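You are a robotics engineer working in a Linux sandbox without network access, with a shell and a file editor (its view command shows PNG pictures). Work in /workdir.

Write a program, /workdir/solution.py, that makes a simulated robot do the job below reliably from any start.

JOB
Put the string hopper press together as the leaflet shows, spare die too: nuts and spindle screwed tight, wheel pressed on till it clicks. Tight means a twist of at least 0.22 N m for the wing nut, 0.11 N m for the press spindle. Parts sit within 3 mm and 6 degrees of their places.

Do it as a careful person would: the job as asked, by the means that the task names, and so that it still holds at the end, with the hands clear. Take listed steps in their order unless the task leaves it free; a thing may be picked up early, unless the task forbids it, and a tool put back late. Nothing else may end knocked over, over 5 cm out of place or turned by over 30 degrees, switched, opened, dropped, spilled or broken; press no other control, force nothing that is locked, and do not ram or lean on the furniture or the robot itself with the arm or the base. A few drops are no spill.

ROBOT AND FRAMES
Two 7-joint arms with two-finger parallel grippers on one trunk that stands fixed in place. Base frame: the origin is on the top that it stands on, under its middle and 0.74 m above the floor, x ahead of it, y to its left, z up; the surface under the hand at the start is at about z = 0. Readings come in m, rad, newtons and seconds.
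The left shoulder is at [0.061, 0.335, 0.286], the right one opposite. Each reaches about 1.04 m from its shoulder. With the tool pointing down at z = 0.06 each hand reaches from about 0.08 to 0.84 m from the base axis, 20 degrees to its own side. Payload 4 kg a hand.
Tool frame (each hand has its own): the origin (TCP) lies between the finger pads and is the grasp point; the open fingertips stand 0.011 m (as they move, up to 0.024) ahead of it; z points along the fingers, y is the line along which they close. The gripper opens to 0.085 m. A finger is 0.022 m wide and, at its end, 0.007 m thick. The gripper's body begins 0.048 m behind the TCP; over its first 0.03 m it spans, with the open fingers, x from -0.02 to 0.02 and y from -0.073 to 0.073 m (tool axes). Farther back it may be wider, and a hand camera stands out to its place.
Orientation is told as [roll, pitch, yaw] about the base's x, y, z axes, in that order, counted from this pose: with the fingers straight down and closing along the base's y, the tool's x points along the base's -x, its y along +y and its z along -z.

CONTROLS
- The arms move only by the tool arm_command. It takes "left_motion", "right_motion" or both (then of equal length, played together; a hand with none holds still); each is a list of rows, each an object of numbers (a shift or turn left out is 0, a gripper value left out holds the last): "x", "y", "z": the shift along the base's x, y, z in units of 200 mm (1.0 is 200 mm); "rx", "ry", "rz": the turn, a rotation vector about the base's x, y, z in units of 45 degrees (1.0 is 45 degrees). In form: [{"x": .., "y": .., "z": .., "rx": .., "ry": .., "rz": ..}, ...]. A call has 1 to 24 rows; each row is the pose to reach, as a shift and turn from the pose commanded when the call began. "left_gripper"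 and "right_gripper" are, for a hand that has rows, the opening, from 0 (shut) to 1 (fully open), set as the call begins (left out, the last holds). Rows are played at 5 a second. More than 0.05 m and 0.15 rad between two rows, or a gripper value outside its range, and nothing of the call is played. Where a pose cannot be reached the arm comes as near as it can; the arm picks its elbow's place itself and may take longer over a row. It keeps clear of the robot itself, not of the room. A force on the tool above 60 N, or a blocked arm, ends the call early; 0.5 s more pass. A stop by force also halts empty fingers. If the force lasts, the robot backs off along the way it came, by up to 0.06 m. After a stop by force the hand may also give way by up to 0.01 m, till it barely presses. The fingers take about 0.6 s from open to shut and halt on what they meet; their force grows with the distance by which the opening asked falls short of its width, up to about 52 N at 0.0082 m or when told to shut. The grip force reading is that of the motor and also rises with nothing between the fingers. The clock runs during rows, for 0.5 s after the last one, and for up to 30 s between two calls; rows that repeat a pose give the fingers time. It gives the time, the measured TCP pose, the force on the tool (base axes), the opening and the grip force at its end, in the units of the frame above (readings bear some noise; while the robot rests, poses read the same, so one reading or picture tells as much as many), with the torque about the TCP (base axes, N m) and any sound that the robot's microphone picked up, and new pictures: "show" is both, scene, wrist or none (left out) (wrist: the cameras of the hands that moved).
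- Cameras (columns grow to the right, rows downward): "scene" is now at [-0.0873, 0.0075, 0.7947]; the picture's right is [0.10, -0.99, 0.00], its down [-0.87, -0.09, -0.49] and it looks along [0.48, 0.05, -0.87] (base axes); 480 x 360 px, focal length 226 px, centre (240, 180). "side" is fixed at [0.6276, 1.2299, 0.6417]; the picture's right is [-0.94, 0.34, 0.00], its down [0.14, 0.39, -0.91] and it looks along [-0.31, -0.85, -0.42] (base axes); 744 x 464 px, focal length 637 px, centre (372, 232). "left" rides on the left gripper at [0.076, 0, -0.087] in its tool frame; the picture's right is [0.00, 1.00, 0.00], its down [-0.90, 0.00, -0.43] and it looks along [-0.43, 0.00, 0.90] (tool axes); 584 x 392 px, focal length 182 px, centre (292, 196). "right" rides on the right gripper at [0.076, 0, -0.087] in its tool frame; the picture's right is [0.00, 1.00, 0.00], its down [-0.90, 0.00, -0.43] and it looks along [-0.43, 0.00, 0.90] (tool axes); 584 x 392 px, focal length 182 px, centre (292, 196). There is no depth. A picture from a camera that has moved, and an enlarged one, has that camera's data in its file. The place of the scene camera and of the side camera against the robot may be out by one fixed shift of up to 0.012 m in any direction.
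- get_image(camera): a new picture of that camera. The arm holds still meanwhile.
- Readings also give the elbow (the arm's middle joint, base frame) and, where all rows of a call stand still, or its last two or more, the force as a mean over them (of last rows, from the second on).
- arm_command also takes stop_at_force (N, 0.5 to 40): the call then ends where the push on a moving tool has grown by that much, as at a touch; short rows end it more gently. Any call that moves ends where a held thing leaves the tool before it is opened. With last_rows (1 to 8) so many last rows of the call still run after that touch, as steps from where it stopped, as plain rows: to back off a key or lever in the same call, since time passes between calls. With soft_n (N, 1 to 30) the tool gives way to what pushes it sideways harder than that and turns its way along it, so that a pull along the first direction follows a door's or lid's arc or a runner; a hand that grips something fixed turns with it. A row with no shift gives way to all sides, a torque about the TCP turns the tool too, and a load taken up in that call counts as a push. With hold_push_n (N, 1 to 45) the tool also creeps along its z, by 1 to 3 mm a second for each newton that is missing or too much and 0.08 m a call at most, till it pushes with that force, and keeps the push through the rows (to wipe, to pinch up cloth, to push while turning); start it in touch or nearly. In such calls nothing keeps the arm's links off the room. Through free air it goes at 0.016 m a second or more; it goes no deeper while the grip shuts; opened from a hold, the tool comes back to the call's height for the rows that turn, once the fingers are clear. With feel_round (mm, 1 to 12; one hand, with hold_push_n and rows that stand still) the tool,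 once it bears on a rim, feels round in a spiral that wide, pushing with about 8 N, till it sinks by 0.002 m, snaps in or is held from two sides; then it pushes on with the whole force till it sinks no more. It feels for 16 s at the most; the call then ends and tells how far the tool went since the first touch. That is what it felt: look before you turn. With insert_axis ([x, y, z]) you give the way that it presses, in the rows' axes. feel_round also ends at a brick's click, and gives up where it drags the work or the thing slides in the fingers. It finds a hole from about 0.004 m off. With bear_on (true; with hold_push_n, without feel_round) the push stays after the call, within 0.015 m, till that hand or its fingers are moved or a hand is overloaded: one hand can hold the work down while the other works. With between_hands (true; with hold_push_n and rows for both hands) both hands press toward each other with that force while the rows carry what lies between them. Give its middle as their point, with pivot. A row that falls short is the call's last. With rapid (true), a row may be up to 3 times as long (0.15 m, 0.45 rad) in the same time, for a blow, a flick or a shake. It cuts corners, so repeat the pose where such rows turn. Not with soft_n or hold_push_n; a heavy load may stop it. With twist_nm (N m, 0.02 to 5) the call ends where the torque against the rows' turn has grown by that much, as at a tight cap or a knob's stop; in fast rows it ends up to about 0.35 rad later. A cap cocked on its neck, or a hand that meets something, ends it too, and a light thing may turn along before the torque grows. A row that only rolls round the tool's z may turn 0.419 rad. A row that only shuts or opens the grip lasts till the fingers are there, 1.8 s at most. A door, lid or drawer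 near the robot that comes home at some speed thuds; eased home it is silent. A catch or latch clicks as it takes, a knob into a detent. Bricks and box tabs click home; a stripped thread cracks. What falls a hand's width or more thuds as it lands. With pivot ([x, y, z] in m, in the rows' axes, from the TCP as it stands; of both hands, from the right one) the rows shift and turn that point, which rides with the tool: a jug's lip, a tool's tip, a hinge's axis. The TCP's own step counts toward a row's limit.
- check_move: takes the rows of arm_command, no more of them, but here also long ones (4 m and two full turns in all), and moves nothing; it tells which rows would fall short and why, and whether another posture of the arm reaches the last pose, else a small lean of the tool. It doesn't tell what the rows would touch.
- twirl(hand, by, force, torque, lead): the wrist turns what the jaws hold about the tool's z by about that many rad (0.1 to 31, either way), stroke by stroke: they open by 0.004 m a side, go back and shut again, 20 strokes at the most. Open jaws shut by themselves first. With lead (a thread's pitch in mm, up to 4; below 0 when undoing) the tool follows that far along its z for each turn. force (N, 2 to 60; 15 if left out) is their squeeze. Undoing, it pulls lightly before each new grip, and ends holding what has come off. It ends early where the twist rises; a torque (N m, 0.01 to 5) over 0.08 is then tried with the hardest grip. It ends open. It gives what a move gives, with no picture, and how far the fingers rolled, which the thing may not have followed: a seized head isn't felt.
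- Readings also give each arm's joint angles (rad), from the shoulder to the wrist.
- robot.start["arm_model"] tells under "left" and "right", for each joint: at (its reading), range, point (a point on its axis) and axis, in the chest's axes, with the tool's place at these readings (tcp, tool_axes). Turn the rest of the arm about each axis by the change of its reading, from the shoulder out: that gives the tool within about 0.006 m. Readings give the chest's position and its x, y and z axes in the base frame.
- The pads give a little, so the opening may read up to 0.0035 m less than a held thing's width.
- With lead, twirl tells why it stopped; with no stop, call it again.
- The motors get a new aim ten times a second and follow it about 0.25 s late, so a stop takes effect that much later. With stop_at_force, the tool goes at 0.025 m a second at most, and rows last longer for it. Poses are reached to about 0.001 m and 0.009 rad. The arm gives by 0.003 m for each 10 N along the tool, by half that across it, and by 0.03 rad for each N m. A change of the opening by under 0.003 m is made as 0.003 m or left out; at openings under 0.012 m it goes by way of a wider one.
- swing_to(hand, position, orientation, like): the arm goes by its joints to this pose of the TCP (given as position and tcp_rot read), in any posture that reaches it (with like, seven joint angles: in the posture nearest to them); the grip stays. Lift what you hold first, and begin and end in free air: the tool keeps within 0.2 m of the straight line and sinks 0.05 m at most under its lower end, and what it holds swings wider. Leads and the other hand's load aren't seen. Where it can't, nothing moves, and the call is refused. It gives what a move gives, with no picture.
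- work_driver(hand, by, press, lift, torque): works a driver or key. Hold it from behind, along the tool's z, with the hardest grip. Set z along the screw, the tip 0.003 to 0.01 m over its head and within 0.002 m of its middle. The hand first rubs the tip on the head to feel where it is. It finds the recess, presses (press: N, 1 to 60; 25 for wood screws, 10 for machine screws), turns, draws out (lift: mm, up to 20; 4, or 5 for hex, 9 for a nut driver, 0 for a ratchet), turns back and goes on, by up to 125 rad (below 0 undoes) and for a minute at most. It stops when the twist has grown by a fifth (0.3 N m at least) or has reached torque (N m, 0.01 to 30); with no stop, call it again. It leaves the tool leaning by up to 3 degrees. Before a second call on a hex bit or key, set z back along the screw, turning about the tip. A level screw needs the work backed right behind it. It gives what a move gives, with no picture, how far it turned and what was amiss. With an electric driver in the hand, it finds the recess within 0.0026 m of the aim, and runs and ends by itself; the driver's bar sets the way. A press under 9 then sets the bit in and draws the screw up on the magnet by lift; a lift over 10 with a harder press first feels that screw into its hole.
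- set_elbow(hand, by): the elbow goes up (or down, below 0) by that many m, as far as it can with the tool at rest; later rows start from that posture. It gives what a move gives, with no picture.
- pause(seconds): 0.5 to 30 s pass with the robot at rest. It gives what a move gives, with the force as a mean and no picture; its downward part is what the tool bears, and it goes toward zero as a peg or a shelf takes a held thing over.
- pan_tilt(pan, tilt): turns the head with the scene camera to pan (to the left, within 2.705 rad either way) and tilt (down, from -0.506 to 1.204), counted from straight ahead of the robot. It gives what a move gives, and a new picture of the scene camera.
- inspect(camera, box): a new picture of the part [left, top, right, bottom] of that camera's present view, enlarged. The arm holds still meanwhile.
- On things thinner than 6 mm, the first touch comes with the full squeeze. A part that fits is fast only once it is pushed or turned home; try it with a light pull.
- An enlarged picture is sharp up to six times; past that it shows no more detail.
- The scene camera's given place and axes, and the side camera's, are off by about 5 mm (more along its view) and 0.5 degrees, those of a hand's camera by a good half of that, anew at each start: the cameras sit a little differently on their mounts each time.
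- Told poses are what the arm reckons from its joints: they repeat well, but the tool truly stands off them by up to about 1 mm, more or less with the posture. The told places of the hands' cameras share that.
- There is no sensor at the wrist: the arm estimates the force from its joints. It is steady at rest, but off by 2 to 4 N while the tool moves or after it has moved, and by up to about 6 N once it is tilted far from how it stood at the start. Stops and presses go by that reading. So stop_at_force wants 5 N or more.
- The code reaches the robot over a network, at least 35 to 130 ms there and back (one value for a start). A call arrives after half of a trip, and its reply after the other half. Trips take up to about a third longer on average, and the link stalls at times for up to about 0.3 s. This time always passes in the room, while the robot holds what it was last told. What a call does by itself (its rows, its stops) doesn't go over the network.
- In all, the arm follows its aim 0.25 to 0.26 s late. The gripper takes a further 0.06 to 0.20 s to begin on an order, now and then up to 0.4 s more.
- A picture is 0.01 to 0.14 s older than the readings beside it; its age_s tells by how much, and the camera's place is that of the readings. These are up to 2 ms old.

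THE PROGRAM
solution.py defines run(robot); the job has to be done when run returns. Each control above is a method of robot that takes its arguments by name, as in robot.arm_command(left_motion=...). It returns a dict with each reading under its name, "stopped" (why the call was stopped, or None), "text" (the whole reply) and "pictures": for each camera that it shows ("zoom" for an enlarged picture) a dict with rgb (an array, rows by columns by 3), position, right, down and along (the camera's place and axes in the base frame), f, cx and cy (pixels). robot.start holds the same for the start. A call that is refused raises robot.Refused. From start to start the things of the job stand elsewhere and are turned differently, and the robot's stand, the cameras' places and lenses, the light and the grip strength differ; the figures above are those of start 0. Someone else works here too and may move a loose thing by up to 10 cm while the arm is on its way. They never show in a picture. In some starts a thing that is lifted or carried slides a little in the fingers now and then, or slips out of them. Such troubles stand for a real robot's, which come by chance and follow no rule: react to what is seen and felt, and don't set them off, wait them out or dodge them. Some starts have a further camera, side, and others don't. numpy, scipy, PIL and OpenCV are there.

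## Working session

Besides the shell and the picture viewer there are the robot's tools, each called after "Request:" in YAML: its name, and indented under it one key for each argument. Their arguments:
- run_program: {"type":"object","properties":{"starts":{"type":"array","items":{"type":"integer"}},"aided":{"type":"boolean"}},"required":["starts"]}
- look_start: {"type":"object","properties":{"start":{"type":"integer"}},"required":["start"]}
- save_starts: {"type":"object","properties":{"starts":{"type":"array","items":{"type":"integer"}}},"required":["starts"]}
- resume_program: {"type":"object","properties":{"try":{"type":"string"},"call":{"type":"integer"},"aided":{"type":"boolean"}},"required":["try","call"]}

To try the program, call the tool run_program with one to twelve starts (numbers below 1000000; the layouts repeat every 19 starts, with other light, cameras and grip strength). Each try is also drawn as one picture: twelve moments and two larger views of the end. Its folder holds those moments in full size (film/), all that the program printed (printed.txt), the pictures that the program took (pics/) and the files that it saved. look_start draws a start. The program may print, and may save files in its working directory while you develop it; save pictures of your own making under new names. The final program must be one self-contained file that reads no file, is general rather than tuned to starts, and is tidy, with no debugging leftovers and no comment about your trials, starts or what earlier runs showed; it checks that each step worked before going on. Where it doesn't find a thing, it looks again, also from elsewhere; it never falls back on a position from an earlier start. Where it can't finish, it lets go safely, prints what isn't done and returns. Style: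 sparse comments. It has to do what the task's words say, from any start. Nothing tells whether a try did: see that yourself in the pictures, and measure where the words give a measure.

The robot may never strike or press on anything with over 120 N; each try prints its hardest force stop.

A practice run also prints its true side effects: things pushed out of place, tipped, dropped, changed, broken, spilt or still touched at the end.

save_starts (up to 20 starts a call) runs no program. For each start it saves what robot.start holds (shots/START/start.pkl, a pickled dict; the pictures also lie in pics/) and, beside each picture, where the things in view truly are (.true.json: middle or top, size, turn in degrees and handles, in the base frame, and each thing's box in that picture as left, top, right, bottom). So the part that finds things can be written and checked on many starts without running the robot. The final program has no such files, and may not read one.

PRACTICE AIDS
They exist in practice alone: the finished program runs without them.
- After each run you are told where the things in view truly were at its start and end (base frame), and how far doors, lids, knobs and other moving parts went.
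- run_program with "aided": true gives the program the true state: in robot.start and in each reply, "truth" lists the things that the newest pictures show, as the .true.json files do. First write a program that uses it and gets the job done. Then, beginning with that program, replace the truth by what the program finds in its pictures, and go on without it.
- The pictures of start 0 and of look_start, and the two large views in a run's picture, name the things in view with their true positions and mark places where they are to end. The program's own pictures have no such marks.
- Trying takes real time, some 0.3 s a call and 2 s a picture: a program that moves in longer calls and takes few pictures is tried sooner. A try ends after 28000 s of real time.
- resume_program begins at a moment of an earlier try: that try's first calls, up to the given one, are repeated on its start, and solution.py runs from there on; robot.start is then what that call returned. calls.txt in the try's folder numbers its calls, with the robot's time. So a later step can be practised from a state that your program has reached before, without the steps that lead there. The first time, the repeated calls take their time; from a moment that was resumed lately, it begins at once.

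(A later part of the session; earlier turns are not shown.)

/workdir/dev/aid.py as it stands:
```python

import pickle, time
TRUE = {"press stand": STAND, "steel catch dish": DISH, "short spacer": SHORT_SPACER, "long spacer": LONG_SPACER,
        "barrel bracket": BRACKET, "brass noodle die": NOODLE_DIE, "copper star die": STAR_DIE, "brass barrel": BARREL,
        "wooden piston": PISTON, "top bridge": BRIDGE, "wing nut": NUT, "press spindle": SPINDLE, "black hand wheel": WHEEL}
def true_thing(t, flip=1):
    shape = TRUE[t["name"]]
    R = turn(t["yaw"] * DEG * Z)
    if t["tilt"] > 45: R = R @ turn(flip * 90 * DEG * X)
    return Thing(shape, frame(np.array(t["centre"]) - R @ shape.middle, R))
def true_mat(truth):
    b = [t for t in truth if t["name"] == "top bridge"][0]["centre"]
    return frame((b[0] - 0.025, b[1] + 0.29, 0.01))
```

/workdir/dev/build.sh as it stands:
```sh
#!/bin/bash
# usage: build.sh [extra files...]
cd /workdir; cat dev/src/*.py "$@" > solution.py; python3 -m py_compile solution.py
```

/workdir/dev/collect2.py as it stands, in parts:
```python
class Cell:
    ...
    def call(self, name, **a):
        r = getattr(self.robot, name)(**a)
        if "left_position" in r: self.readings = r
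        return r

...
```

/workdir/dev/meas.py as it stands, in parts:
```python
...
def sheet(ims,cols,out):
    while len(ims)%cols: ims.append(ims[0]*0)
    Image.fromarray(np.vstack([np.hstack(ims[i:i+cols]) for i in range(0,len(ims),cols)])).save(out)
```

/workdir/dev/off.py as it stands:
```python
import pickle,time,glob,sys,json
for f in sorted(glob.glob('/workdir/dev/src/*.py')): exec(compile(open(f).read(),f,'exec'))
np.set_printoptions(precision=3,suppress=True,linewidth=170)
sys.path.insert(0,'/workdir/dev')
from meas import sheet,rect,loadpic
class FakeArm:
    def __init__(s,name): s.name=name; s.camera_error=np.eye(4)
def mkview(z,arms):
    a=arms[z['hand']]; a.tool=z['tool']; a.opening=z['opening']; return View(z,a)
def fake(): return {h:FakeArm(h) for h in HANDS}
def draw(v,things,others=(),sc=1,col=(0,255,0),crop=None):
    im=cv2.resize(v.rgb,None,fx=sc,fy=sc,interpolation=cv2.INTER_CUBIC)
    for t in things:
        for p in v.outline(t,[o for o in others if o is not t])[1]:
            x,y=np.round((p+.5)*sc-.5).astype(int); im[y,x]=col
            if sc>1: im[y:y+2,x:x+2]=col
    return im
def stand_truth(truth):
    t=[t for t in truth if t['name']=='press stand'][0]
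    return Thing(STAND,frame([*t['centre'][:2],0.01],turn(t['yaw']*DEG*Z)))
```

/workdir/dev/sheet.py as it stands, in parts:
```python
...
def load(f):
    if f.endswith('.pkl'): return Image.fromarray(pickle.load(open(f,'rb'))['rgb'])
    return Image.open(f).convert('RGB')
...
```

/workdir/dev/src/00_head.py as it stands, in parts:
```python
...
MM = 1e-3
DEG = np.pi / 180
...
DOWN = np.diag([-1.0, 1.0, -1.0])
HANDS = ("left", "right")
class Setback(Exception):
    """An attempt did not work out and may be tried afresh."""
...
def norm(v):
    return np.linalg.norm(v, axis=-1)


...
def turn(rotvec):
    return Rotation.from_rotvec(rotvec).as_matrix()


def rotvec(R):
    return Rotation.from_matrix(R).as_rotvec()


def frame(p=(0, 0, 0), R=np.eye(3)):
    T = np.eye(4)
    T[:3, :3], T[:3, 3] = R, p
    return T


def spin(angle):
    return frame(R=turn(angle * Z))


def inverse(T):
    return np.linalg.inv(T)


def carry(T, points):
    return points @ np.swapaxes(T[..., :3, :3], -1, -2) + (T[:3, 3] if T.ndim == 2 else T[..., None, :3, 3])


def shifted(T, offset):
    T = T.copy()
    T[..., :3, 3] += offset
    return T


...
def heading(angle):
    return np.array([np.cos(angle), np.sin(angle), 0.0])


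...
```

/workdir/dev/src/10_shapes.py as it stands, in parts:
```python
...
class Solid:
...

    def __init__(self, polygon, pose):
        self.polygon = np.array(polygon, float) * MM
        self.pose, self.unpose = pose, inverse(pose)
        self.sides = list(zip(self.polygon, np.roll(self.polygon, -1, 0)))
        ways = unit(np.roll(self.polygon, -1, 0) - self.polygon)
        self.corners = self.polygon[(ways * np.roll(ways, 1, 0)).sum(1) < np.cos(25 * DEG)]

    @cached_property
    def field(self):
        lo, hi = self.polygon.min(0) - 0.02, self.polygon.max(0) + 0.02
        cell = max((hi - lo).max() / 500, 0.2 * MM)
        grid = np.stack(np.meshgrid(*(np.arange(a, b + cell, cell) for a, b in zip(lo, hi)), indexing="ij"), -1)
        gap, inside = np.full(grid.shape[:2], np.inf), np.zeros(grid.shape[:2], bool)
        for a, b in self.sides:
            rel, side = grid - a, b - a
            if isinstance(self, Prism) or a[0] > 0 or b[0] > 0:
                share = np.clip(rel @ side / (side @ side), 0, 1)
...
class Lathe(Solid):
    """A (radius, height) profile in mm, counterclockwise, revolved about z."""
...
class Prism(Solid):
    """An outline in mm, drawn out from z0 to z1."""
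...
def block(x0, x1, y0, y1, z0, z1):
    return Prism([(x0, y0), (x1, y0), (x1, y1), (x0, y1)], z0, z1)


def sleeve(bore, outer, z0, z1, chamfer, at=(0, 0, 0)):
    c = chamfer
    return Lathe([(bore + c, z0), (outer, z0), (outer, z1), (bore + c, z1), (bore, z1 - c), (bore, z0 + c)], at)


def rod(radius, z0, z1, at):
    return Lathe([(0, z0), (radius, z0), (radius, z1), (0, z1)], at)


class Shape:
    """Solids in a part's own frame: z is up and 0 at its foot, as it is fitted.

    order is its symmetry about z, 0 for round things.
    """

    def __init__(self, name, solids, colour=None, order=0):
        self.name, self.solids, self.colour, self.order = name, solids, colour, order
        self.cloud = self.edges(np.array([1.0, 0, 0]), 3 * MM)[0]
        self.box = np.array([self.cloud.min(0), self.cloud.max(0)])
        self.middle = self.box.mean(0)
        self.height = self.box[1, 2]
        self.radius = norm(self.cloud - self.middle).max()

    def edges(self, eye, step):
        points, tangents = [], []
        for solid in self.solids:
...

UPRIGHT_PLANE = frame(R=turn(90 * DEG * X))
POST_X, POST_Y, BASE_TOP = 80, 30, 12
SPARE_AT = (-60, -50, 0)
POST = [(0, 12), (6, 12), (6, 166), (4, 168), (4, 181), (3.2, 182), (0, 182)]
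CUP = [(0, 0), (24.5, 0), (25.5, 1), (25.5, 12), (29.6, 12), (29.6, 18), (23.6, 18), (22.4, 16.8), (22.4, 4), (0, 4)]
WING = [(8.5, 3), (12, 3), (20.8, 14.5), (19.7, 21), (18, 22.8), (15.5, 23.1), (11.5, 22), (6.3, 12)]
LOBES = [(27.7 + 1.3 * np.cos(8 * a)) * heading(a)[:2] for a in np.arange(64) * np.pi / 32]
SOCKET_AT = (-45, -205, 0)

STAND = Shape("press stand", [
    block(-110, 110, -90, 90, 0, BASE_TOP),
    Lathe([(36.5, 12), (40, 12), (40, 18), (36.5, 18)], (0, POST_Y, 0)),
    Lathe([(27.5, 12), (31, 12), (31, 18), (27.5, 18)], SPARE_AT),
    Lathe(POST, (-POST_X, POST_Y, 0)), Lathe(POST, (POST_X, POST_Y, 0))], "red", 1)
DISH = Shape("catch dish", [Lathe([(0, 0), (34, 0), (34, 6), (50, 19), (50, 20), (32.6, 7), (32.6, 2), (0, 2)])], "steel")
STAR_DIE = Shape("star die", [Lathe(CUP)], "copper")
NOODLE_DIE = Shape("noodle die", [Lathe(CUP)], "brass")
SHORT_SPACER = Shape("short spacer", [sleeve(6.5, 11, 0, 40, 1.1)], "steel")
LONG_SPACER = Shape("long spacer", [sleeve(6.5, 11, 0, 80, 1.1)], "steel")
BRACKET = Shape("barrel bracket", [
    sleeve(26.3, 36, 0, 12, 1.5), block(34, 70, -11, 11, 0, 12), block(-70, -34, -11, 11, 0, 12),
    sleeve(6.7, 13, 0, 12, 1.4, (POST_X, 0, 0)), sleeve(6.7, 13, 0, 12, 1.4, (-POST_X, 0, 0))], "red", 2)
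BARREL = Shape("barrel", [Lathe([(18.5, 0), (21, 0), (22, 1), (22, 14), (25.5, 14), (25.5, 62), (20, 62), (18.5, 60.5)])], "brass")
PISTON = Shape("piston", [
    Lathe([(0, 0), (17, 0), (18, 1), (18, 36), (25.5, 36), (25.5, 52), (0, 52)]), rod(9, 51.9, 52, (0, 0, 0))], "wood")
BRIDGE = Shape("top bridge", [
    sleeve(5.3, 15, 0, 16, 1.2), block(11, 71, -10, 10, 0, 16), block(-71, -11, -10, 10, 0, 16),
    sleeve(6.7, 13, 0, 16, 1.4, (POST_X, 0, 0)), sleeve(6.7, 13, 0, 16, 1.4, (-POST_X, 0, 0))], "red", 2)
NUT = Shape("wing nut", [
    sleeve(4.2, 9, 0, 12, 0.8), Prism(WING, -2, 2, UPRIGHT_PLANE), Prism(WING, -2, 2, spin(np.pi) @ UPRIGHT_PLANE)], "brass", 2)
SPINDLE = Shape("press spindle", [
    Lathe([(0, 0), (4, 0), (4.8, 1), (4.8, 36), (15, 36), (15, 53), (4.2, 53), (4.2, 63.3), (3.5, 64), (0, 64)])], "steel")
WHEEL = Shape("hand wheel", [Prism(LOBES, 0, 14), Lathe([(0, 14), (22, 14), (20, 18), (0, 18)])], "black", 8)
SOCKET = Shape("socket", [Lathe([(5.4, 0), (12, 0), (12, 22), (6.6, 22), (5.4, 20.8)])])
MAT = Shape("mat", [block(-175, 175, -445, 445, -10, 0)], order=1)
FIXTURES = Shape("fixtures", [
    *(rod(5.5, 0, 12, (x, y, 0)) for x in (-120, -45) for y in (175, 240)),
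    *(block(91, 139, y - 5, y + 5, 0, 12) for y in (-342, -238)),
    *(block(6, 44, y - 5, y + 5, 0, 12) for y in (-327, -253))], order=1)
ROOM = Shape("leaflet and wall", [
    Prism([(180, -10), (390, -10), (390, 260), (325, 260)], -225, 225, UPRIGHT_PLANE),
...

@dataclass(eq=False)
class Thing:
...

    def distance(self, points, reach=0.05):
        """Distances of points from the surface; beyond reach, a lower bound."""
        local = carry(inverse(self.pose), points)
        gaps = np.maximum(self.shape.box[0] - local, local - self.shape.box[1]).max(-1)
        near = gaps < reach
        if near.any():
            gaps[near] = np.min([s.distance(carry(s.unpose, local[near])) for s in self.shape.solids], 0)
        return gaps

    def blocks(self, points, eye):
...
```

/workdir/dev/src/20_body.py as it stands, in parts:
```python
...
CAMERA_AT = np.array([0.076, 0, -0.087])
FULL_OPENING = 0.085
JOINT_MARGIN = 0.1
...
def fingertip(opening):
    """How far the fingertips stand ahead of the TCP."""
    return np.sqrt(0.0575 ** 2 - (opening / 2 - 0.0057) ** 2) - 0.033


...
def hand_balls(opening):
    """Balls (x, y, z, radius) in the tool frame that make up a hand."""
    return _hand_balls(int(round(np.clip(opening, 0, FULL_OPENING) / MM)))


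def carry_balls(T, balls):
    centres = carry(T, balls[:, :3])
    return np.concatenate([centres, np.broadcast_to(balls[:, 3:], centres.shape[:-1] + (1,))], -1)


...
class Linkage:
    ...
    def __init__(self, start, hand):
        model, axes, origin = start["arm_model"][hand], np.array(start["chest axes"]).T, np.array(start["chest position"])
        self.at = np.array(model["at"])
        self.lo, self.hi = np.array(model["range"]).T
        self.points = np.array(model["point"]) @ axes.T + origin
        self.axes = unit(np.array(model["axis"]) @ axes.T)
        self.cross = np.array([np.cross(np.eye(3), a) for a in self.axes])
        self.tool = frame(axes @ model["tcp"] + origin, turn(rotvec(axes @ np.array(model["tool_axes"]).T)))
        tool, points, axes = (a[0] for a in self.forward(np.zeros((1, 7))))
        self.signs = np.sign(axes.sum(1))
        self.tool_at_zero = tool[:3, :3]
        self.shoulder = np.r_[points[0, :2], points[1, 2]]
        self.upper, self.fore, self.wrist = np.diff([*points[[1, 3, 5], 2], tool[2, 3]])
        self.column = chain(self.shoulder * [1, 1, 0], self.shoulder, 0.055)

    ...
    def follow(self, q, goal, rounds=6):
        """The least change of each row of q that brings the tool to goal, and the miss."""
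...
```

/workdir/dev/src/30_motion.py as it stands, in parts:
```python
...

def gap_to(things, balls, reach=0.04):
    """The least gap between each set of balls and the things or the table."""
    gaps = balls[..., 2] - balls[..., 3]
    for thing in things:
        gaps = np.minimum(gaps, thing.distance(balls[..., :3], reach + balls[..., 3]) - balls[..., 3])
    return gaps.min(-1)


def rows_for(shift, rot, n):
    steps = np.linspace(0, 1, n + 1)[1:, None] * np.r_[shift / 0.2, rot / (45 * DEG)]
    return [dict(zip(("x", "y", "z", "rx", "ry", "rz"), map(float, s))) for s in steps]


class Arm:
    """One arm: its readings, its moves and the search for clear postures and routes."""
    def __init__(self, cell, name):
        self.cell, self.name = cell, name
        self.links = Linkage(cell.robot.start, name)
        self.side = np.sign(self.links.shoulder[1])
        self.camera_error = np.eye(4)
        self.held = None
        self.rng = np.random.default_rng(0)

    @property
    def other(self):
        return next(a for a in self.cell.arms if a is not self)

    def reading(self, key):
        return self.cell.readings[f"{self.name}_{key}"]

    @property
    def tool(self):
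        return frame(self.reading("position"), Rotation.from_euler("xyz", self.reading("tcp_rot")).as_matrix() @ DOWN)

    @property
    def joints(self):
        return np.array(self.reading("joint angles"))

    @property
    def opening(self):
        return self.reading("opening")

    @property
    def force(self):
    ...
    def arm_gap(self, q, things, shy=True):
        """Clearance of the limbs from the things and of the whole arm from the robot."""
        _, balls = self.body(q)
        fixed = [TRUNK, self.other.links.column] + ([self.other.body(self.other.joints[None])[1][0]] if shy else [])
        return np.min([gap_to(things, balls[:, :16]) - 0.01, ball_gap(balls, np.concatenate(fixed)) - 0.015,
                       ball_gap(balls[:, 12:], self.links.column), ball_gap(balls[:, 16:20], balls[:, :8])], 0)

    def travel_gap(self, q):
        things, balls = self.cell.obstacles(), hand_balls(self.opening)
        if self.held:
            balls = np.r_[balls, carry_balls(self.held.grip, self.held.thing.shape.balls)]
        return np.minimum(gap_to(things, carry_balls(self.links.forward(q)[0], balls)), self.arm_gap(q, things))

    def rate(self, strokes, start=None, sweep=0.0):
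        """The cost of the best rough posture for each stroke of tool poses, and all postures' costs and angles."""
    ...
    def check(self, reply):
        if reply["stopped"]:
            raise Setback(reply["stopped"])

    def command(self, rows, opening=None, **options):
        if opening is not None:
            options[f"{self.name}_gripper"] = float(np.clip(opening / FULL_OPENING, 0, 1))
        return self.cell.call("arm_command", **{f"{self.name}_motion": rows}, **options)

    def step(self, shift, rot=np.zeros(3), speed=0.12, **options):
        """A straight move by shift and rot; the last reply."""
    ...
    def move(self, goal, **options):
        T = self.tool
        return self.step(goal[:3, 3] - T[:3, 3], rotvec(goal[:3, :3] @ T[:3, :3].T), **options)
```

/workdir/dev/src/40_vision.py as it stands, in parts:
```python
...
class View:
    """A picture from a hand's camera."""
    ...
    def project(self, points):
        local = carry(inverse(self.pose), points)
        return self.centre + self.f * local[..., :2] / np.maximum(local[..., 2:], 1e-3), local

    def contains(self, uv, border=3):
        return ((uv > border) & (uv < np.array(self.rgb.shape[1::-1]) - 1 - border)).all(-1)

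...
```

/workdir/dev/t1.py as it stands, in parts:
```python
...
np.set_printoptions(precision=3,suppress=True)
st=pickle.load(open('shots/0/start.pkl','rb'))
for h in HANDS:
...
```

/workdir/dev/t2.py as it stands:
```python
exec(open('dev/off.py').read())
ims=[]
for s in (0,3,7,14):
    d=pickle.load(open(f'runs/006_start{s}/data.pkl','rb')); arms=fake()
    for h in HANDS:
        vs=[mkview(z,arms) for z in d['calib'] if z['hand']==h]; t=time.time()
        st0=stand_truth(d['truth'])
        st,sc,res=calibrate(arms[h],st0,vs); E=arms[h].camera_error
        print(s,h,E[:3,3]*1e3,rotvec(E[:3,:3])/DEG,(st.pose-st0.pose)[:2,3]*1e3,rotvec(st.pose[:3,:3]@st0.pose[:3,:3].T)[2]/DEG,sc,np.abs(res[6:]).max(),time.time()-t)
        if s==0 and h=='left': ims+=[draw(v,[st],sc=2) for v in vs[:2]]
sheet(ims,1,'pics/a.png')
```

View /workdir/pics/a.png

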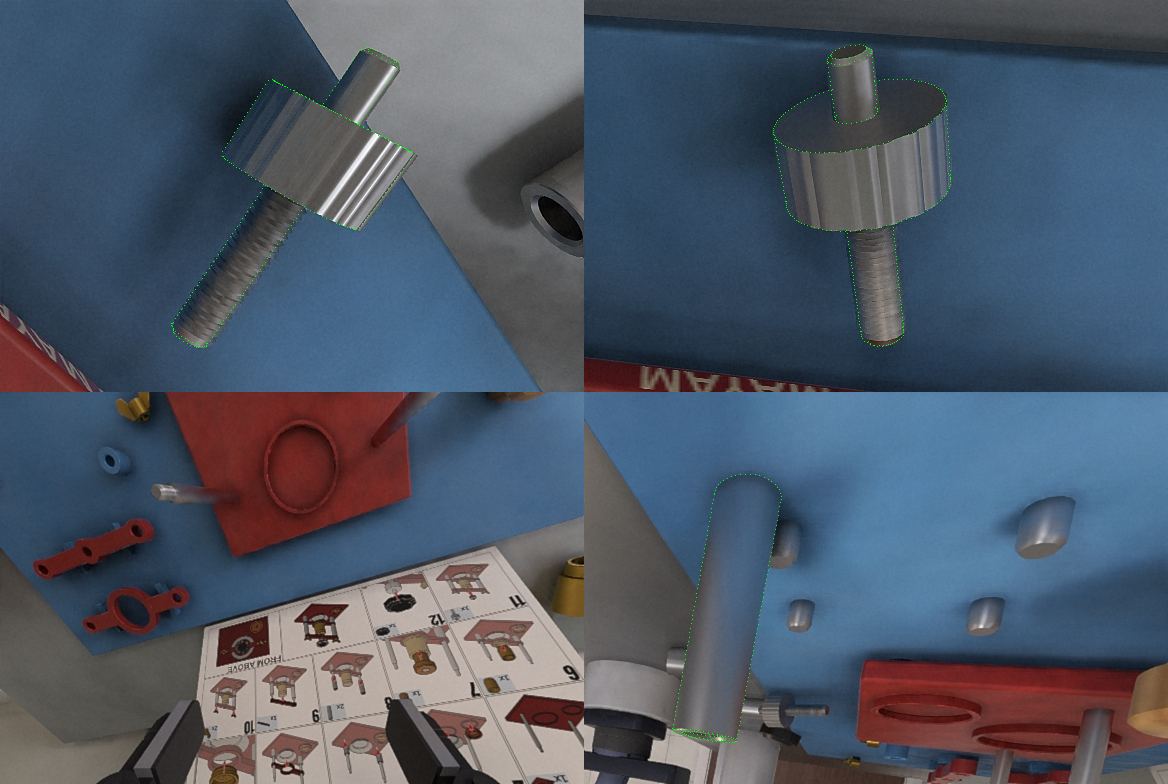

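```bash
cd /workdir; python3 - <<'E'
import pickle,numpy as np
s=open('dev/src/10_shapes.py').read()
a=s.index('UPRIGHT_PLANE ='); b=s.index('@dataclass(eq=False)')
s=s[:a]+'''UPRIGHT_PLANE = frame(R=turn(90 * DEG * X))
POST_X, POST_Y, PLATE_TOP = 80, 30, 18
SPARE_AT = (-60, -50)
POST = [(0, 18), (5.95, 18), (5.95, 162), (3.9, 165.3), (3.9, 181), (3.05, 182), (0, 182)]
CUP = [(0, 0), (25.9, 0), (25.9, 12), (29.5, 12), (29.5, 17.7), (23.4, 17.7), (22.5, 16.8), (22.5, 2.8), (0, 2.8)]
WING = [(8.5, 2.6), (11.9, 3.1), (20.8, 14.1), (19.4, 21.1), (16.8, 23), (11.4, 21.8), (6.3, 12)]
LOBES = [(27.6 + 1.2 * np.cos(8 * a)) * heading(a)[:2] for a in np.arange(64) * np.pi / 32]

STAND = Shape("press stand", [
    block(-109.3, 109.3, -89.3, 89.3, 6, PLATE_TOP),
    Lathe([(36.2, 18), (39.7, 18), (39.7, 23.8), (36.2, 23.8)], (0, POST_Y, 0)),
    Lathe([(27, 18), (30.7, 18), (30.7, 23.8), (27, 23.8)], (*SPARE_AT, 0)),
    Lathe(POST, (-POST_X, POST_Y, 0)), Lathe(POST, (POST_X, POST_Y, 0))], "red", 1)
DISH = Shape("catch dish", [
    Lathe([(0, 0), (34.4, 0), (34.4, 7.2), (50, 17.7), (49.7, 18.6), (33.6, 7.8), (33.6, 0.8), (0, 0.8)])], "steel")
STAR_DIE = Shape("star die", [Lathe(CUP)], "copper")
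NOODLE_DIE = Shape("noodle die", [Lathe(CUP)], "brass")
SHORT_SPACER = Shape("short spacer", [sleeve(6.5, 11, 0, 40, 1)], "steel")
LONG_SPACER = Shape("long spacer", [sleeve(6.5, 11, 0, 80, 1)], "steel")
BRACKET = Shape("barrel bracket", [
    sleeve(26.4, 35.9, 0, 12, 1.5), block(34, 70, -10.8, 10.8, 0, 12), block(-70, -34, -10.8, 10.8, 0, 12),
    sleeve(6.5, 12.9, 0, 12, 1.4, (POST_X, 0, 0)), sleeve(6.5, 12.9, 0, 12, 1.4, (-POST_X, 0, 0))], "red", 2)
BARREL = Shape("barrel", [
    Lathe([(18.3, 0), (20.8, 0), (21.8, 1), (21.8, 14), (25.35, 14), (25.35, 62), (19.7, 62), (18.4, 60.7)])], "brass")
PISTON = Shape("piston", [
    Lathe([(0, 0), (16.7, 0), (17.7, 1), (17.7, 36), (25.4, 36), (25.4, 50), (0, 50)]), rod(9, 49, 51.5, (0, 0, 0))], "wood")
BRIDGE = Shape("top bridge", [
    sleeve(5, 14.9, 0, 16, 1.2), block(11, 71, -9.8, 9.8, 0, 16), block(-71, -11, -9.8, 9.8, 0, 16),
    sleeve(6.4, 12.9, 0, 16, 1.4, (POST_X, 0, 0)), sleeve(6.4, 12.9, 0, 16, 1.4, (-POST_X, 0, 0))], "red", 2)
NUT = Shape("wing nut", [
    Lathe([(4.4, 0), (8.9, 0), (8.9, 12), (4.4, 12)]),
    Prism(WING, -1.8, 1.8, UPRIGHT_PLANE), Prism(WING, -1.8, 1.8, spin(np.pi) @ UPRIGHT_PLANE)], "brass", 2)
SPINDLE = Shape("press spindle", [
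    Lathe([(0, 0), (3.3, 0), (4.2, 1), (4.2, 36), (14.9, 36), (14.9, 52), (3.75, 52), (3.75, 63.3), (3.05, 64), (0, 64)])], "steel")
WHEEL = Shape("hand wheel", [Prism(LOBES, 0, 14), Lathe([(0, 14), (23.8, 14), (19.8, 18), (0, 18)])], "black", 8)
SOCKET = Shape("socket", [Lathe([(4.8, 0), (11.9, 0), (11.9, 20.5), (6.1, 20.5), (4.8, 19.2)])])
SOCKET_AT = (-45, -200, 0)
MAT = Shape("mat", [block(-169.3, 169.3, -439.3, 439.3, -10, 0)], order=1)
FIXTURES = Shape("fixtures", [
    *(rod(6, 0, 12, (x, y, 0)) for x in (-120, -45) for y in (172, 234)),
    *(block(91, 139, y - 5, y + 5, 0, 12) for y in (-342, -238)),
    *(block(6, 44, y - 5, y + 5, 0, 12) for y in (-327, -253))], order=1)
ROOM = Shape("leaflet and wall", [
    Prism([(180, -10), (390, -10), (390, 260), (325, 260)], -225, 225, UPRIGHT_PLANE),
    block(385, 600, -1200, 1200, -10, 1200)], order=1)


'''+s[b:]
open('dev/src/10_shapes.py','w').write(s)
st=pickle.load(open('shots/0/start.pkl','rb'))
print(st['arm_model']['left']['range'])
E
python3 dev/t2.py
```

```text
[[-3.05433, 3.05433], [-2.19911, 2.19911], [-3.05433, 3.05433], [0.03491, 2.53073], [-3.05433, 3.05433], [-2.04204, 2.04204], [-3.05433, 3.05433]]
0 left [-1.763 -1.832  9.282] [-0.149  0.25   0.121] [0.745 0.04 ] 0.14940153021895708 [np.float64(0.68), np.float64(0.72), np.float64(0.69)] 1.021504413665739 0.4790642261505127
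0 right [ 2.19  -1.054  0.341] [-0.018  0.148  0.005] [-0.488  1.193] 0.2095141722732459 [np.float64(0.67), np.float64(0.71), np.float64(0.72)] 4.832962508053997 0.3672058582305908
3 left [-0.978 -4.696  2.827] [0.179 0.153 0.123] [-1.026  1.969] -1.019318908328036 [np.float64(0.69), np.float64(0.73), np.float64(0.66)] 4.588159285628643 0.39960360527038574
3 right [0.666 1.605 0.521] [ 0.116 -0.217 -0.089] [0.572 1.002] -0.6572522341794252 [np.float64(0.74), np.float64(0.71), np.float64(0.67)] 1.6496760631924097 0.36545825004577637
7 left [ 2.565 -0.722 -0.644] [-0.259  0.086  0.025] [ 0.062 -0.36 ] 0.5692988733126223 [np.float64(0.74), np.float64(0.72), np.float64(0.74)] 1.689509207518919 0.36378955841064453
7 right [-1.825  1.542 -4.203] [-0.151  0.156  0.105] [-0.251  0.097] 0.6228875082083098 [np.float64(0.76), np.float64(0.74), np.float64(0.7)] 2.054876425118462 0.3880491256713867
14 left [ 1.22   1.397 -3.597] [-0.289 -0.024 -0.024] [-0.086  0.53 ] -0.3388654159827517 [np.float64(0.73), np.float64(0.75), np.float64(0.72)] 1.9183134479580213 0.38397812843322754
14 right [2.334 1.318 1.803] [ 0.071 -0.114 -0.082] [0.52  0.552] -0.17434337244236173 [np.float64(0.7), np.float64(0.7), np.float64(0.66)] 2.2517653613038293 0.35846590995788574
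```

```bash
cd /workdir; python3 - <<'E'
s=open('dev/src/10_shapes.py').read()
s=s.replace('''    order is its symmetry about z, 0 for round things.
    """

    def __init__(self, name, solids, colour=None, order=0):
        self.name, self.solids, self.colour, self.order = name, solids, colour, order
''','''    order is its symmetry about z, 0 for round things; a reversible one is the same upside down.
    """

    def __init__(self, name, solids, colour=None, order=0, reversible=False):
        self.name, self.solids, self.colour, self.order = name, solids, colour, order
        self.reversible = reversible
''')
s=s.replace('''    @cached_property
    def balls(self):''','''    def alike(self, steps=24):
        """The moves that leave the shape looking the same."""
        n = self.order or steps
        moves = np.array([spin(2 * np.pi * i / n) for i in range(n)])
        over = frame(self.height * Z, turn(np.pi * Y))
        return np.r_[moves, over @ moves] if self.reversible else moves

    @cached_property
    def balls(self):''')
s=s.replace('[sleeve(6.5, 11, 0, 40, 1)], "steel")','[sleeve(6.5, 11, 0, 40, 1)], "steel", reversible=True)').replace('[sleeve(6.5, 11, 0, 80, 1)], "steel")','[sleeve(6.5, 11, 0, 80, 1)], "steel", reversible=True)')
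s=s.replace('''    def distance(self, points, reach=0.05):
        """Distances of points from the surface; beyond reach, a lower bound."""
        local = carry(inverse(self.pose), points)
        gaps = np.maximum(self.shape.box[0] - local, local - self.shape.box[1]).max(-1)
        near = gaps < reach
        if near.any():
            gaps[near] = np.min([s.distance(carry(s.unpose, local[near])) for s in self.shape.solids], 0)
        return gaps
''','''    @property
    def points(self):
        return carry(self.pose, self.shape.cloud)

    @property
    def bounds(self):
        half = np.abs(self.pose[:3, :3]) @ np.ptp(self.shape.box, axis=0) / 2
        return self.middle - half, self.middle + half

    def distance(self, points):
        local = carry(inverse(self.pose), points)
        return np.min([s.distance(carry(s.unpose, local)) for s in self.shape.solids], 0)
''')
open('dev/src/10_shapes.py','w').write(s)

s=open('dev/src/30_motion.py').read()
a=s.index('def gap_to'); b=s.index('def rows_for')
s=s[:a]+'''def gap_to(things, balls, reach=0.04):
    """The least gap, up to reach, between each set of balls and the things or the table."""
    x, y, z, radius = np.ascontiguousarray(np.moveaxis(balls, -1, 0))
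    gaps, pad = z - radius, radius + reach
    for thing in things:
        lo, hi = thing.bounds
        near = (z - pad < hi[2]) & (y + pad > lo[1]) & (y - pad < hi[1]) & (x + pad > lo[0]) & (x - pad < hi[0])
        if near.any():
            gaps[near] = np.minimum(gaps[near], thing.distance(balls[near][:, :3]) - radius[near])
    return np.minimum(gaps.min(-1), reach)


'''+s[b:]
s=s.replace("return np.min([gap_to(things, balls[:, :16]) - 0.01,","return np.min([gap_to(things, balls[:, :16], 0.05) - 0.01,")
s=s.replace("carry_balls(self.held.grip, self.held.thing.shape.balls)","carry_balls(self.grip, self.held.shape.balls)")
s=s.replace("        self.held = None\n","        self.held = self.grip = None\n")
s+='''
    def settle(self, goal):
        for _ in range(3):
            T = self.tool
            if norm(goal[:3, 3] - T[:3, 3]) < 0.25 * MM and norm(rotvec(goal[:3, :3] @ T[:3, :3].T)) < 0.2 * DEG:
                break
            self.check(self.move(goal))

    def jaws(self, opening):
        self.command([{}], opening)

    def look(self, points, margin=0.008):
        """An enlarged picture of the points, or None where they are out of sight."""
        eye = self.tool @ frame(CAMERA_AT, CAMERA_AXES)
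        local = carry(inverse(eye), points)
        local = local[local[:, 2] > 0.03]
        size = np.array([self.lens["cx"], self.lens["cy"]]) * 2
        uv = size / 2 + self.lens["f"] * local[:, :2] / local[:, 2:]
        inside = ((uv > 0) & (uv < size)).all(1)
        if not inside.any():
            return None
        pad = self.lens["f"] * margin / np.median(local[inside, 2]) + 2
        lo, hi = uv[inside].min(0) - pad, uv[inside].max(0) + pad
        half = np.clip(((hi - lo) / size).max(), 0.168, 1) * size / 2
        middle = np.clip((lo + hi) / 2, half, size - half)
        box = np.round(np.r_[middle - half, middle + half]).astype(int).tolist()
        return View(self.cell.call("inspect", camera=self.name, box=box)["pictures"]["zoom"], self)
'''
s=s.replace("        self.camera_error = np.eye(4)\n","        self.lens = cell.robot.start[\"pictures\"][name]\n        self.camera_error = np.eye(4)\n")
open('dev/src/30_motion.py','w').write(s)
s=open('dev/src/20_body.py').read()
s=s.replace("FULL_OPENING = 0.085","CAMERA_AXES = turn(-25.5 * DEG * Y) @ turn(90 * DEG * Z)\nFULL_OPENING = 0.085")
s=s.replace('''def carry_balls(''','''def wary_hand(opening):
    """The hand's balls with a margin that grows from the fingertips backwards."""
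    balls = hand_balls(opening).copy()
    balls[:, 3] += np.clip(0.05 * (fingertip(opening) - balls[:, 2]), 0.6 * MM, 7 * MM)
    return balls


def carry_balls(''')
open('dev/src/20_body.py','w').write(s)
E
cat > dev/src/50_grips.py <<'E'


# ------------------------------------------------------------------- grips

STANDOFF = 0.06
LIFT = 0.06
HOVER = 0.015


@dataclass
class Grip:
    """The tool's pose in a part's frame, and the part's width there."""
    pose: np.ndarray
    width: float
    cost: float
    axial: bool


@dataclass
class Place:
    """Where a part is to end. It is free rise above that, and may be let go from slack above it."""
    pose: np.ndarray
    rise: float = 0.0
    slack: float = 0.0
    axial: bool = False
    sweep: float = 0.0


@dataclass
class Plan:
    cost: float
    arm: Arm
    grip: Grip
    opening: float
    pick: np.ndarray
    posture: np.ndarray


def pinches(centre, width, depths, tilts=(0,), azimuth=0, lean=0, cost=0.0, axial=True):
    """Grips whose fingertips reach past centre by each depth; a positive tilt has the camera on top."""
    for tilt in tilts:
        R = turn(azimuth * DEG * Z) @ turn(lean * DEG * X) @ DOWN @ turn(tilt * DEG * Y)
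        for rank, depth in enumerate(depths):
            pose = frame(np.array(centre) * MM - (fingertip(width * MM) - depth * MM) * R[:, 2], R)
            yield Grip(pose, width * MM, cost + 0.25 * rank + abs(tilt) * (0.006 if tilt > 0 else 0.014), axial and tilt == 0)


TILTS = range(-70, 91, 10)
DIE_GRIPS = [*pinches((0, 0, 15), 59, (7, 4), range(-30, 31, 15))]
GRIPS = {
    DISH: [g for side in (1, -1) for lean, cost in ((54, 0), (48, 0.3), (42, 0.8))
           for g in pinches((0, 44 * side, 14.2), 2, (5, 3), (0, -20, 20), lean=-lean * side, cost=cost)],
    STAR_DIE: DIE_GRIPS,
    NOODLE_DIE: DIE_GRIPS,
    SHORT_SPACER: [*pinches((0, 0, 27), 22, (8, 4), TILTS), *pinches((0, 0, 20), 22, (8, 4), TILTS, cost=0.1)],
    LONG_SPACER: [*pinches((0, 0, 62), 22, (10, 5), TILTS), *pinches((0, 0, 45), 22, (8, 4), TILTS, cost=0.1)],
    BRACKET: [g for a in (45, -45, 38, -38, 52, -52) for g in pinches((0, 0, 6), 72, (8, 6), (0, 15), azimuth=a)],
    BARREL: [*pinches((0, 0, 46), 50.7, (12, 7), TILTS), *pinches((0, 0, 36), 50.7, (10, 6), TILTS, cost=0.1)],
    PISTON: [*pinches((0, 0, 43), 50.8, (9, 5.5), TILTS)],
    BRIDGE: [*pinches((0, 0, 8), 29.8, (9, 6), (0, 15, 30, -15))],
    NUT: [*pinches((0, 0, 6), 17.8, (4.5,)),
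          *pinches((0, 0, 16), 41.6, (5, 2), range(-60, 61, 5), azimuth=90, cost=0.2, axial=False)],
    SPINDLE: [*pinches((0, 0, 44), 29.8, (8, 5), TILTS)],
    WHEEL: [g for a in (0, 22.5) for g in pinches((0, 0, 7), 56, (5.5, 3), range(-30, 31, 15), azimuth=a)]}


def backed(T, distance):
    return shifted(T, -distance * T[..., :3, 2])


def clearance(things, poses, opening):
    return gap_to(things, carry_balls(poses, wary_hand(opening)), 0.008)


def crowding(gap):
    return np.where(gap > 0, 60 * (0.008 - gap), np.inf)


def pick_strokes(part, grip, opening, others):
    """The ways to take the part with this grip: tool poses from standoff to lifted, and their costs."""
    T = part.pose @ part.shape.alike() @ grip.pose
    T = T[(T[:, 2, 2] < 0.05) & (np.abs(T[:, 2, 1]) < abs(grip.pose[2, 1]) + 0.45)]
    cost = 2 * np.abs(np.abs(T[:, 2, 1]) - abs(grip.pose[2, 1]))
    for way, gape in ((lambda T: [T], grip.width), (lambda T: [backed(T, d) for d in (0, 0.015, 0.035, STANDOFF)], opening),
                      (lambda T: [shifted(T, h * Z) for h in (0.02, 0.04, LIFT)], grip.width)):
        if len(T):
            cost = cost + crowding(clearance(others, np.array(way(T)), gape).min(0)) / 2
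            T, cost = T[np.isfinite(cost)], cost[np.isfinite(cost)]
    return np.stack([backed(T, STANDOFF), T, shifted(T, LIFT * Z)], 1), cost


def release_opening(width):
    return min(width + 0.009, FULL_OPENING)


def place_strokes(shape, pose, width, place, others):
    """The ways to set a part down with the tool at pose in its frame: hover, end and retreat, and their costs."""
    seats = place.pose @ shape.alike()[:shape.order or 24] @ pose
    strokes, costs, top = [], [], place.rise + HOVER
    for early in np.unique([0, place.slack / 2, place.slack]):
        T, cost = shifted(seats, early * Z), np.full(len(seats), 0.6 * early / max(place.slack, MM))
        for way, gape in ((lambda T: [backed(T, d) for d in (0, 0.015, 0.035, STANDOFF)], release_opening(width)),
                          (lambda T: [shifted(T, h * Z) for h in np.arange(0, top - early + 0.012, 0.012)], width)):
            fine = np.isfinite(cost)
            if fine.any():
                cost[fine] += crowding(clearance(others, np.array(way(T[fine])), gape).min(0)) / 2
        fine = np.isfinite(cost)
        strokes.append(np.stack([shifted(seats, top * Z), T, backed(T, STANDOFF)], 1)[fine])
        costs.append(cost[fine])
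        seats = seats[~fine]
    return np.concatenate(strokes), np.concatenate(costs)


def best_stroke(arm, strokes, costs, start, sweep=0.0):
    """The cheapest stroke that the arm can follow: its cost, poses and first posture, or None."""
    if len(strokes):
        total = costs + arm.rate(strokes, start, sweep)[0]
        for i in np.argsort(total)[:6]:
            posture = arm.posture(strokes[i], start, sweep) if np.isfinite(total[i]) else None
            if posture is not None:
                return total[i], strokes[i], posture
    return None


def plan_move(arms, part, place, others):
    """The best arm and grip to take the part and set it in place without a change of grip, or None."""
    options = []
    for grip in GRIPS[part.shape]:
        if place.axial and not grip.axial:
            continue
        for spare in (0.018, 0.009):
            opening = min(grip.width + spare, FULL_OPENING)
            picks, pick_costs = pick_strokes(part, grip, opening, others)
            if len(picks):
                break
        else:
            continue
        puts, put_costs = place_strokes(part.shape, grip.pose, grip.width, place, others)
        for arm in arms if len(puts) else ():
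            cost = (grip.cost + 0.3 * (spare < 0.01) + (pick_costs + arm.rate(picks, arm.joints)[0]).min()
                    + (put_costs + arm.rate(puts, None, place.sweep)[0]).min())
            if np.isfinite(cost):
                options.append((cost, arm, grip, opening, picks, pick_costs, puts, put_costs))
    plans = []
    for _, arm, grip, opening, picks, pick_costs, puts, put_costs in sorted(options, key=lambda o: o[0])[:30]:
        pick = best_stroke(arm, picks, pick_costs, arm.joints)
        put = pick and best_stroke(arm, puts, put_costs, pick[2], place.sweep)
        if put:
            plans.append(Plan(grip.cost + pick[0] + put[0], arm, grip, opening, pick[1][1], pick[2]))
            if len(plans) == 5:
                break
    return min(plans, key=lambda p: p.cost, default=None)
E
cat > /tmp/p.py <<'E'
exec(open('dev/off.py').read()); exec(open('dev/aid.py').read())
print(CAMERA_AXES.T)
class Rb: pass
class C:
    def __init__(s,n):
        s.robot=Rb(); s.robot.start=s.readings=pickle.load(open(f'shots/{n}/start.pkl','rb'))
        s.arms=[Arm(s,h) for h in HANDS]
        seen={}
        for f in glob.glob(f'shots/{n}/pics/*.true.json'):
            j=json.load(open(f)); j=j if isinstance(j,list) else j['things']
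            for t in j: seen[t['name'],tuple(t['centre'])]=t
        s.truth=list(seen.values())
c=C(0); print(len(c.truth))
for n in range(19):
    c=C(n); print(n,len(c.truth),[(t['name'][:7],t['tilt'],t['foot_top_z']) for t in c.truth if t['name']=='wing nut' or 0<t['tilt']<89])
E
python3 /tmp/p.py
```

```text
[[ 0.     1.     0.   ]
 [-0.903  0.    -0.431]
 [-0.431  0.     0.903]]
16
0 16 [('wing nu', 90, [0.01, 0.028]), ('wing nu', 90, [0.01, 0.028]), ('black h', 13, [-0.002, 0.032])]
1 16 [('wing nu', 90, [0.0, 0.018]), ('wing nu', 90, [0.0, 0.018])]
2 16 [('steel c', 18, [-0.011, 0.051]), ('wing nu', 90, [0.003, 0.034]), ('wing nu', 90, [0.003, 0.034]), ('black h', 18, [-0.003, 0.037])]
3 16 [('wing nu', 85, [-0.008, 0.026]), ('wing nu', 90, [0.01, 0.028])]
4 16 [('wing nu', 90, [0.01, 0.028]), ('wing nu', 90, [0.01, 0.028])]
5 16 [('steel c', 13, [-0.008, 0.043]), ('wing nu', 90, [0.01, 0.028]), ('wing nu', 90, [0.0, 0.018])]
6 16 [('steel c', 16, [-0.008, 0.046]), ('copper ', 19, [-0.005, 0.037]), ('wing nu', 90, [0.01, 0.028]), ('wing nu', 90, [0.01, 0.028])]
7 16 [('brass n', 18, [-0.004, 0.036]), ('wing nu', 88, [-0.007, 0.025]), ('wing nu', 90, [0.01, 0.028])]
8 16 [('wing nu', 90, [0.01, 0.028]), ('wing nu', 90, [0.0, 0.018])]
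9 16 [('steel c', 14, [-0.005, 0.041]), ('wing nu', 90, [0.01, 0.028]), ('wing nu', 90, [0.0, 0.018])]
10 16 [('wing nu', 90, [0.01, 0.028]), ('wing nu', 90, [0.01, 0.028])]
11 16 [('brass n', 15, [-0.004, 0.034]), ('wing nu', 90, [0.01, 0.028]), ('wing nu', 90, [0.0, 0.018]), ('black h', 14, [-0.002, 0.033])]
12 16 [('steel c', 13, [-0.008, 0.042]), ('wing nu', 90, [0.0, 0.018]), ('wing nu', 90, [0.01, 0.028])]
13 16 [('steel c', 16, [-0.005, 0.043]), ('wing nu', 90, [0.01, 0.028]), ('wing nu', 90, [0.01, 0.028]), ('black h', 13, [-0.002, 0.032])]
14 16 [('brass n', 14, [-0.003, 0.032]), ('copper ', 24, [-0.006, 0.042]), ('wing nu', 90, [0.01, 0.028]), ('wing nu', 90, [0.01, 0.028])]
15 16 [('steel c', 14, [-0.008, 0.044]), ('wing nu', 90, [0.01, 0.028]), ('wing nu', 90, [-0.007, 0.024])]
16 16 [('steel c', 14, [-0.009, 0.044]), ('copper ', 15, [-0.003, 0.033]), ('wing nu', 90, [0.01, 0.028]), ('wing nu', 90, [0.0, 0.018])]
17 16 [('wing nu', 90, [0.0, 0.018]), ('wing nu', 90, [0.0, 0.018])]
18 16 [('wing nu', 90, [0.01, 0.028]), ('wing nu', 90, [0.01, 0.028])]
```

```bash
cd /workdir; cat > /tmp/v.py <<'E'
exec(open('dev/off.py').read())
out=[]
for s in (0,3,7,14):
    d=pickle.load(open(f'runs/006_start{s}/data.pkl','rb')); arms=fake()
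    vs=[mkview(z,arms) for z in d['survey']]
    xs=np.arange(.66,.02,-.001); ys=np.arange(.68,-.62,-.001)
    P=np.stack(np.broadcast_arrays(xs[:,None],ys[None,:],.012),-1)
    best=np.full(P.shape[:2],9.); im=np.zeros(P.shape[:2]+(3,),np.uint8)
    for v in vs:
        uv,_=v.project(P.reshape(-1,3)); uv=uv.reshape(*P.shape[:2],2); ok=v.contains(uv); dist=norm(P-v.pose[:3,3])
        use=ok&(dist<best); best[use]=dist[use]
        im[use]=cv2.remap(v.rgb,uv.astype('f4'),None,cv2.INTER_LINEAR)[use]
    out.append(im)
sheet(out[1:3],1,'pics/a.png'); sheet([out[0],out[3]],1,'pics/b.png')
E
python3 /tmp/v.py
```

```text
(no output)
```

View /workdir/pics/a.png

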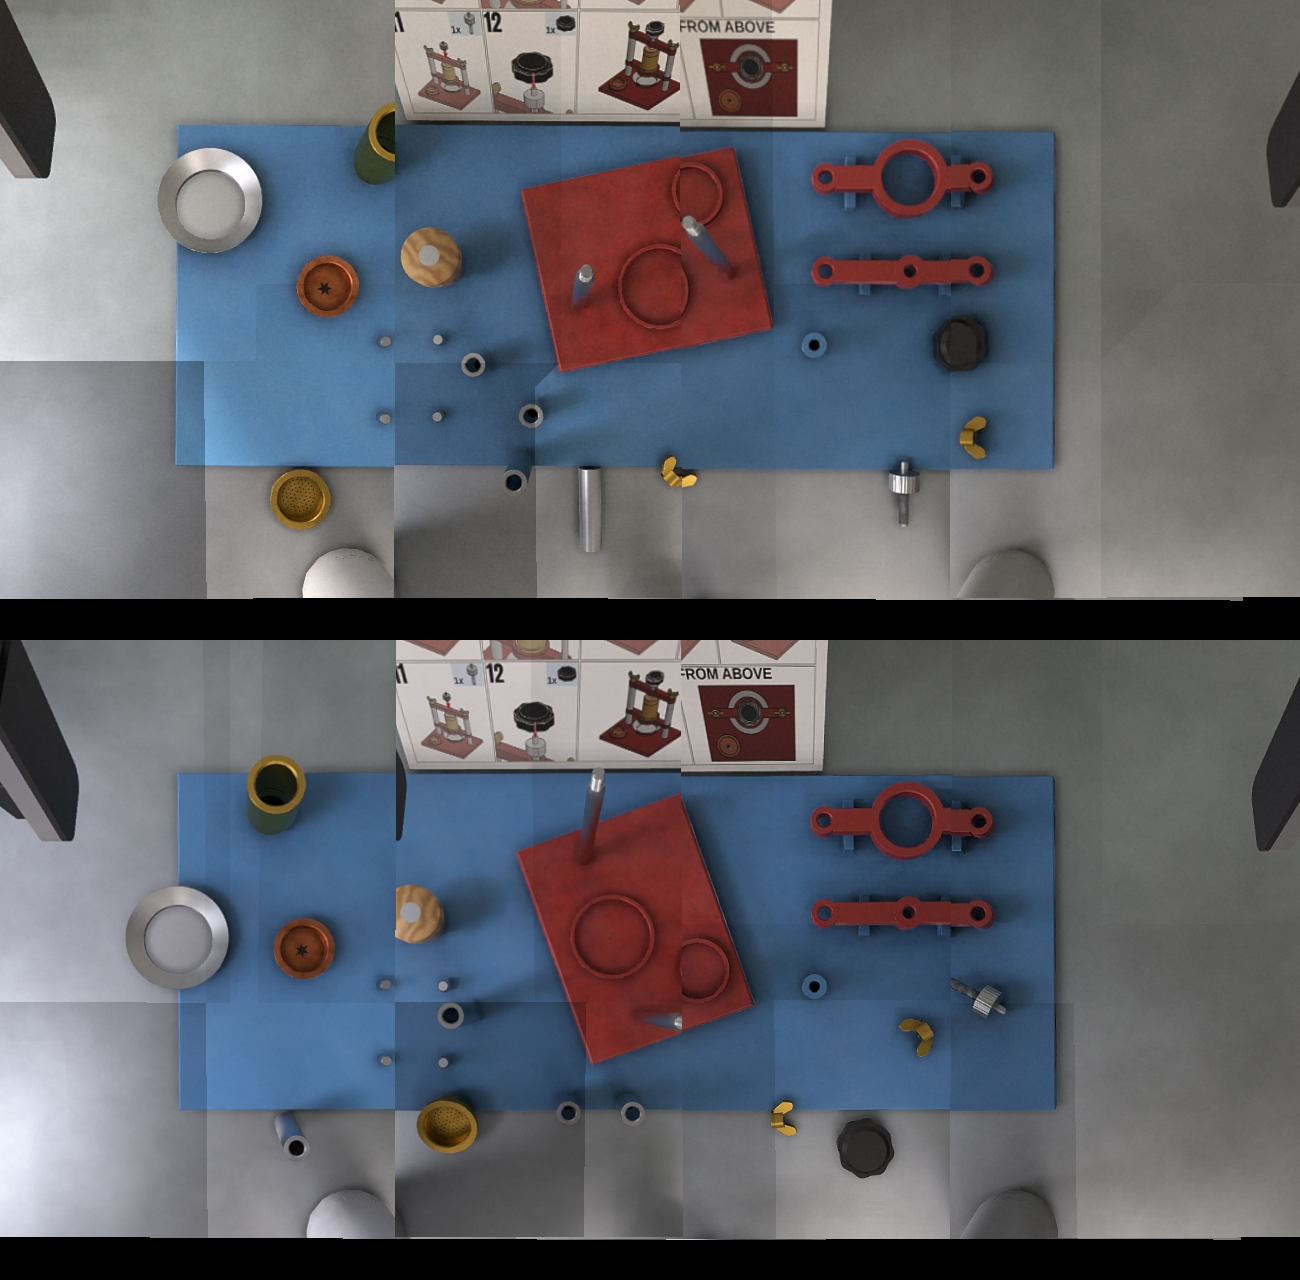

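```bash
cd /workdir; cat > dev/src/60_cell.py <<'E'


# ---------------------------------------------------------------- the cell

def gaze(eye, yaw, lean=15 * DEG):
    """The tool pose that has the camera at eye, looking about straight down."""
    R = turn(yaw * Z) @ turn(lean * Y) @ DOWN
    return frame(np.array(eye) - R @ CAMERA_AT, R)


class Cell:
    """The robot and what it knows of the things round it."""

    def __init__(self, robot):
        self.robot, self.readings = robot, robot.start
        self.arms = [Arm(self, hand) for hand in HANDS]
        self.busy = set(self.arms)
        self.scenery = [Thing(Shape("unexplored", [block(130, 750, -800, 800, 0, 200), block(690, 750, -800, 800, 0, 900)]), np.eye(4))]
        self.mat = self.socket = self.stand = None
        self.loose, self.fitted = [], []

    def call(self, control, **arguments):
        reply = getattr(self.robot, control)(**arguments)
        if "left_position" in reply:
            self.readings = reply
        return reply

    def obstacles(self, but=None):
        return [t for t in (*self.scenery, self.stand, *self.fitted, *self.loose) if t is not None and t is not but]

    def reach(self, arm, poses):
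        """Swing the arm to the handiest of the tool poses; whether there was one."""
        poses = poses[gap_to(self.obstacles(), carry_balls(poses, hand_balls(arm.opening))) > 0.02]
        best = best_stroke(arm, poses[:, None], np.zeros(len(poses)), arm.joints)
        if best:
            self.swing(arm, best[2], best[1][0])
        return bool(best)

    def swing(self, arm, posture, pose):
        if arm.other in self.busy:
            self.park(arm.other)
        self.busy.add(arm)
        arm.swing(posture, pose)

    def park(self, arm):
        poses = np.array([frame((0.3, 0.62 * arm.side, 0.42), turn(a * Z) @ DOWN) for a in np.arange(12) * np.pi / 6])
        best = best_stroke(arm, poses[:, None], np.zeros(len(poses)), arm.joints)
        if not best:
            raise Setback(f"no place to park the {arm.name} arm")
        arm.swing(best[2], best[1][0])
        self.busy.discard(arm)

    def overview(self, arm, x, y):
        """A picture from above of the strip of table across y, or None."""
        if not self.reach(arm, np.array([gaze((x, y, 0.47), yaw * DEG) for yaw in (90, -90)])):
            return None
        return arm.look(np.array([(x + dx, y + dy, 0) for dx in (-0.28, 0.28) for dy in (-0.17, 0.17)]), 0)

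    def survey(self, x=0.33, y=0.0):
        left, right = self.arms
        stops = [(right, -0.43), (right, -0.25), (right, -0.07), (left, 0.47), (left, 0.29), (left, 0.11)]
        views = [self.overview(arm, x, y + across) for arm, across in stops]
        return [v for v in views if v]

    def turning_views(self, arm):
        """Pictures of the stand from above with the hand turned three ways."""
        over = self.stand.pose[:3, 3] + 0.25 * Z
        poses = np.array([frame(over, turn(a * Z) @ DOWN) for a in np.arange(24) * np.pi / 12])
        _, cost, q = arm.rate(poses[:, None], arm.joints)
        cost = np.where(np.abs(q[..., 6]) > 1.5, cost, np.inf)
        i, j = np.unravel_index(cost.argmin(), cost.shape)
        self.swing(arm, arm.links.follow(q[i, j][None], poses[i])[0][0], poses[i])
        way = np.sign(arm.joints[6]) * arm.links.signs[6]
        views = [arm.look(self.stand.points, 0.015)]
        for rise in (0.07, -0.07):
            arm.check(arm.command(rows_for(np.zeros(3), 2 * way * Z, 6)))
            arm.check(arm.step(rise * Z))
            views.append(arm.look(self.stand.points, 0.015))
        return views
E
cat > dev/collect3.py <<'E'

def dumpview(v):
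    return dict(rgb=v.rgb, f=v.f, cx=v.centre[0] + .5, cy=v.centre[1] + .5, position=v.told[:3, 3], right=v.told[:3, 0], down=v.told[:3, 1],
                along=v.told[:3, 2], hand=v.arm.name, tool=v.tool_, opening=v.opening_, q=v.q_)
_init = View.__init__
def _i(self, picture, arm):
    _init(self, picture, arm); self.tool_, self.opening_, self.q_ = arm.tool, arm.opening, [a.joints for a in arm.cell.arms]
View.__init__ = _i
def run(robot):
    c = Cell(robot); truth = robot.start["truth"]
    out = dict(survey=[dumpview(v) for v in c.survey()], truth=truth, calib=[], start={k: v for k, v in robot.start.items() if k != "truth"})
    c.stand = true_thing([t for t in truth if t["name"] == "press stand"][0]); c.stand.pose[2, 3] = 0.01
    c.scenery = [Thing(ROOM, true_mat(truth))]
    for a in c.arms: out["calib"] += [dumpview(v) for v in c.turning_views(a)]
    pickle.dump(out, open("data.pkl", "wb"))
E
dev/build.sh dev/aid.py dev/collect3.py
```

```text
(no output)
```

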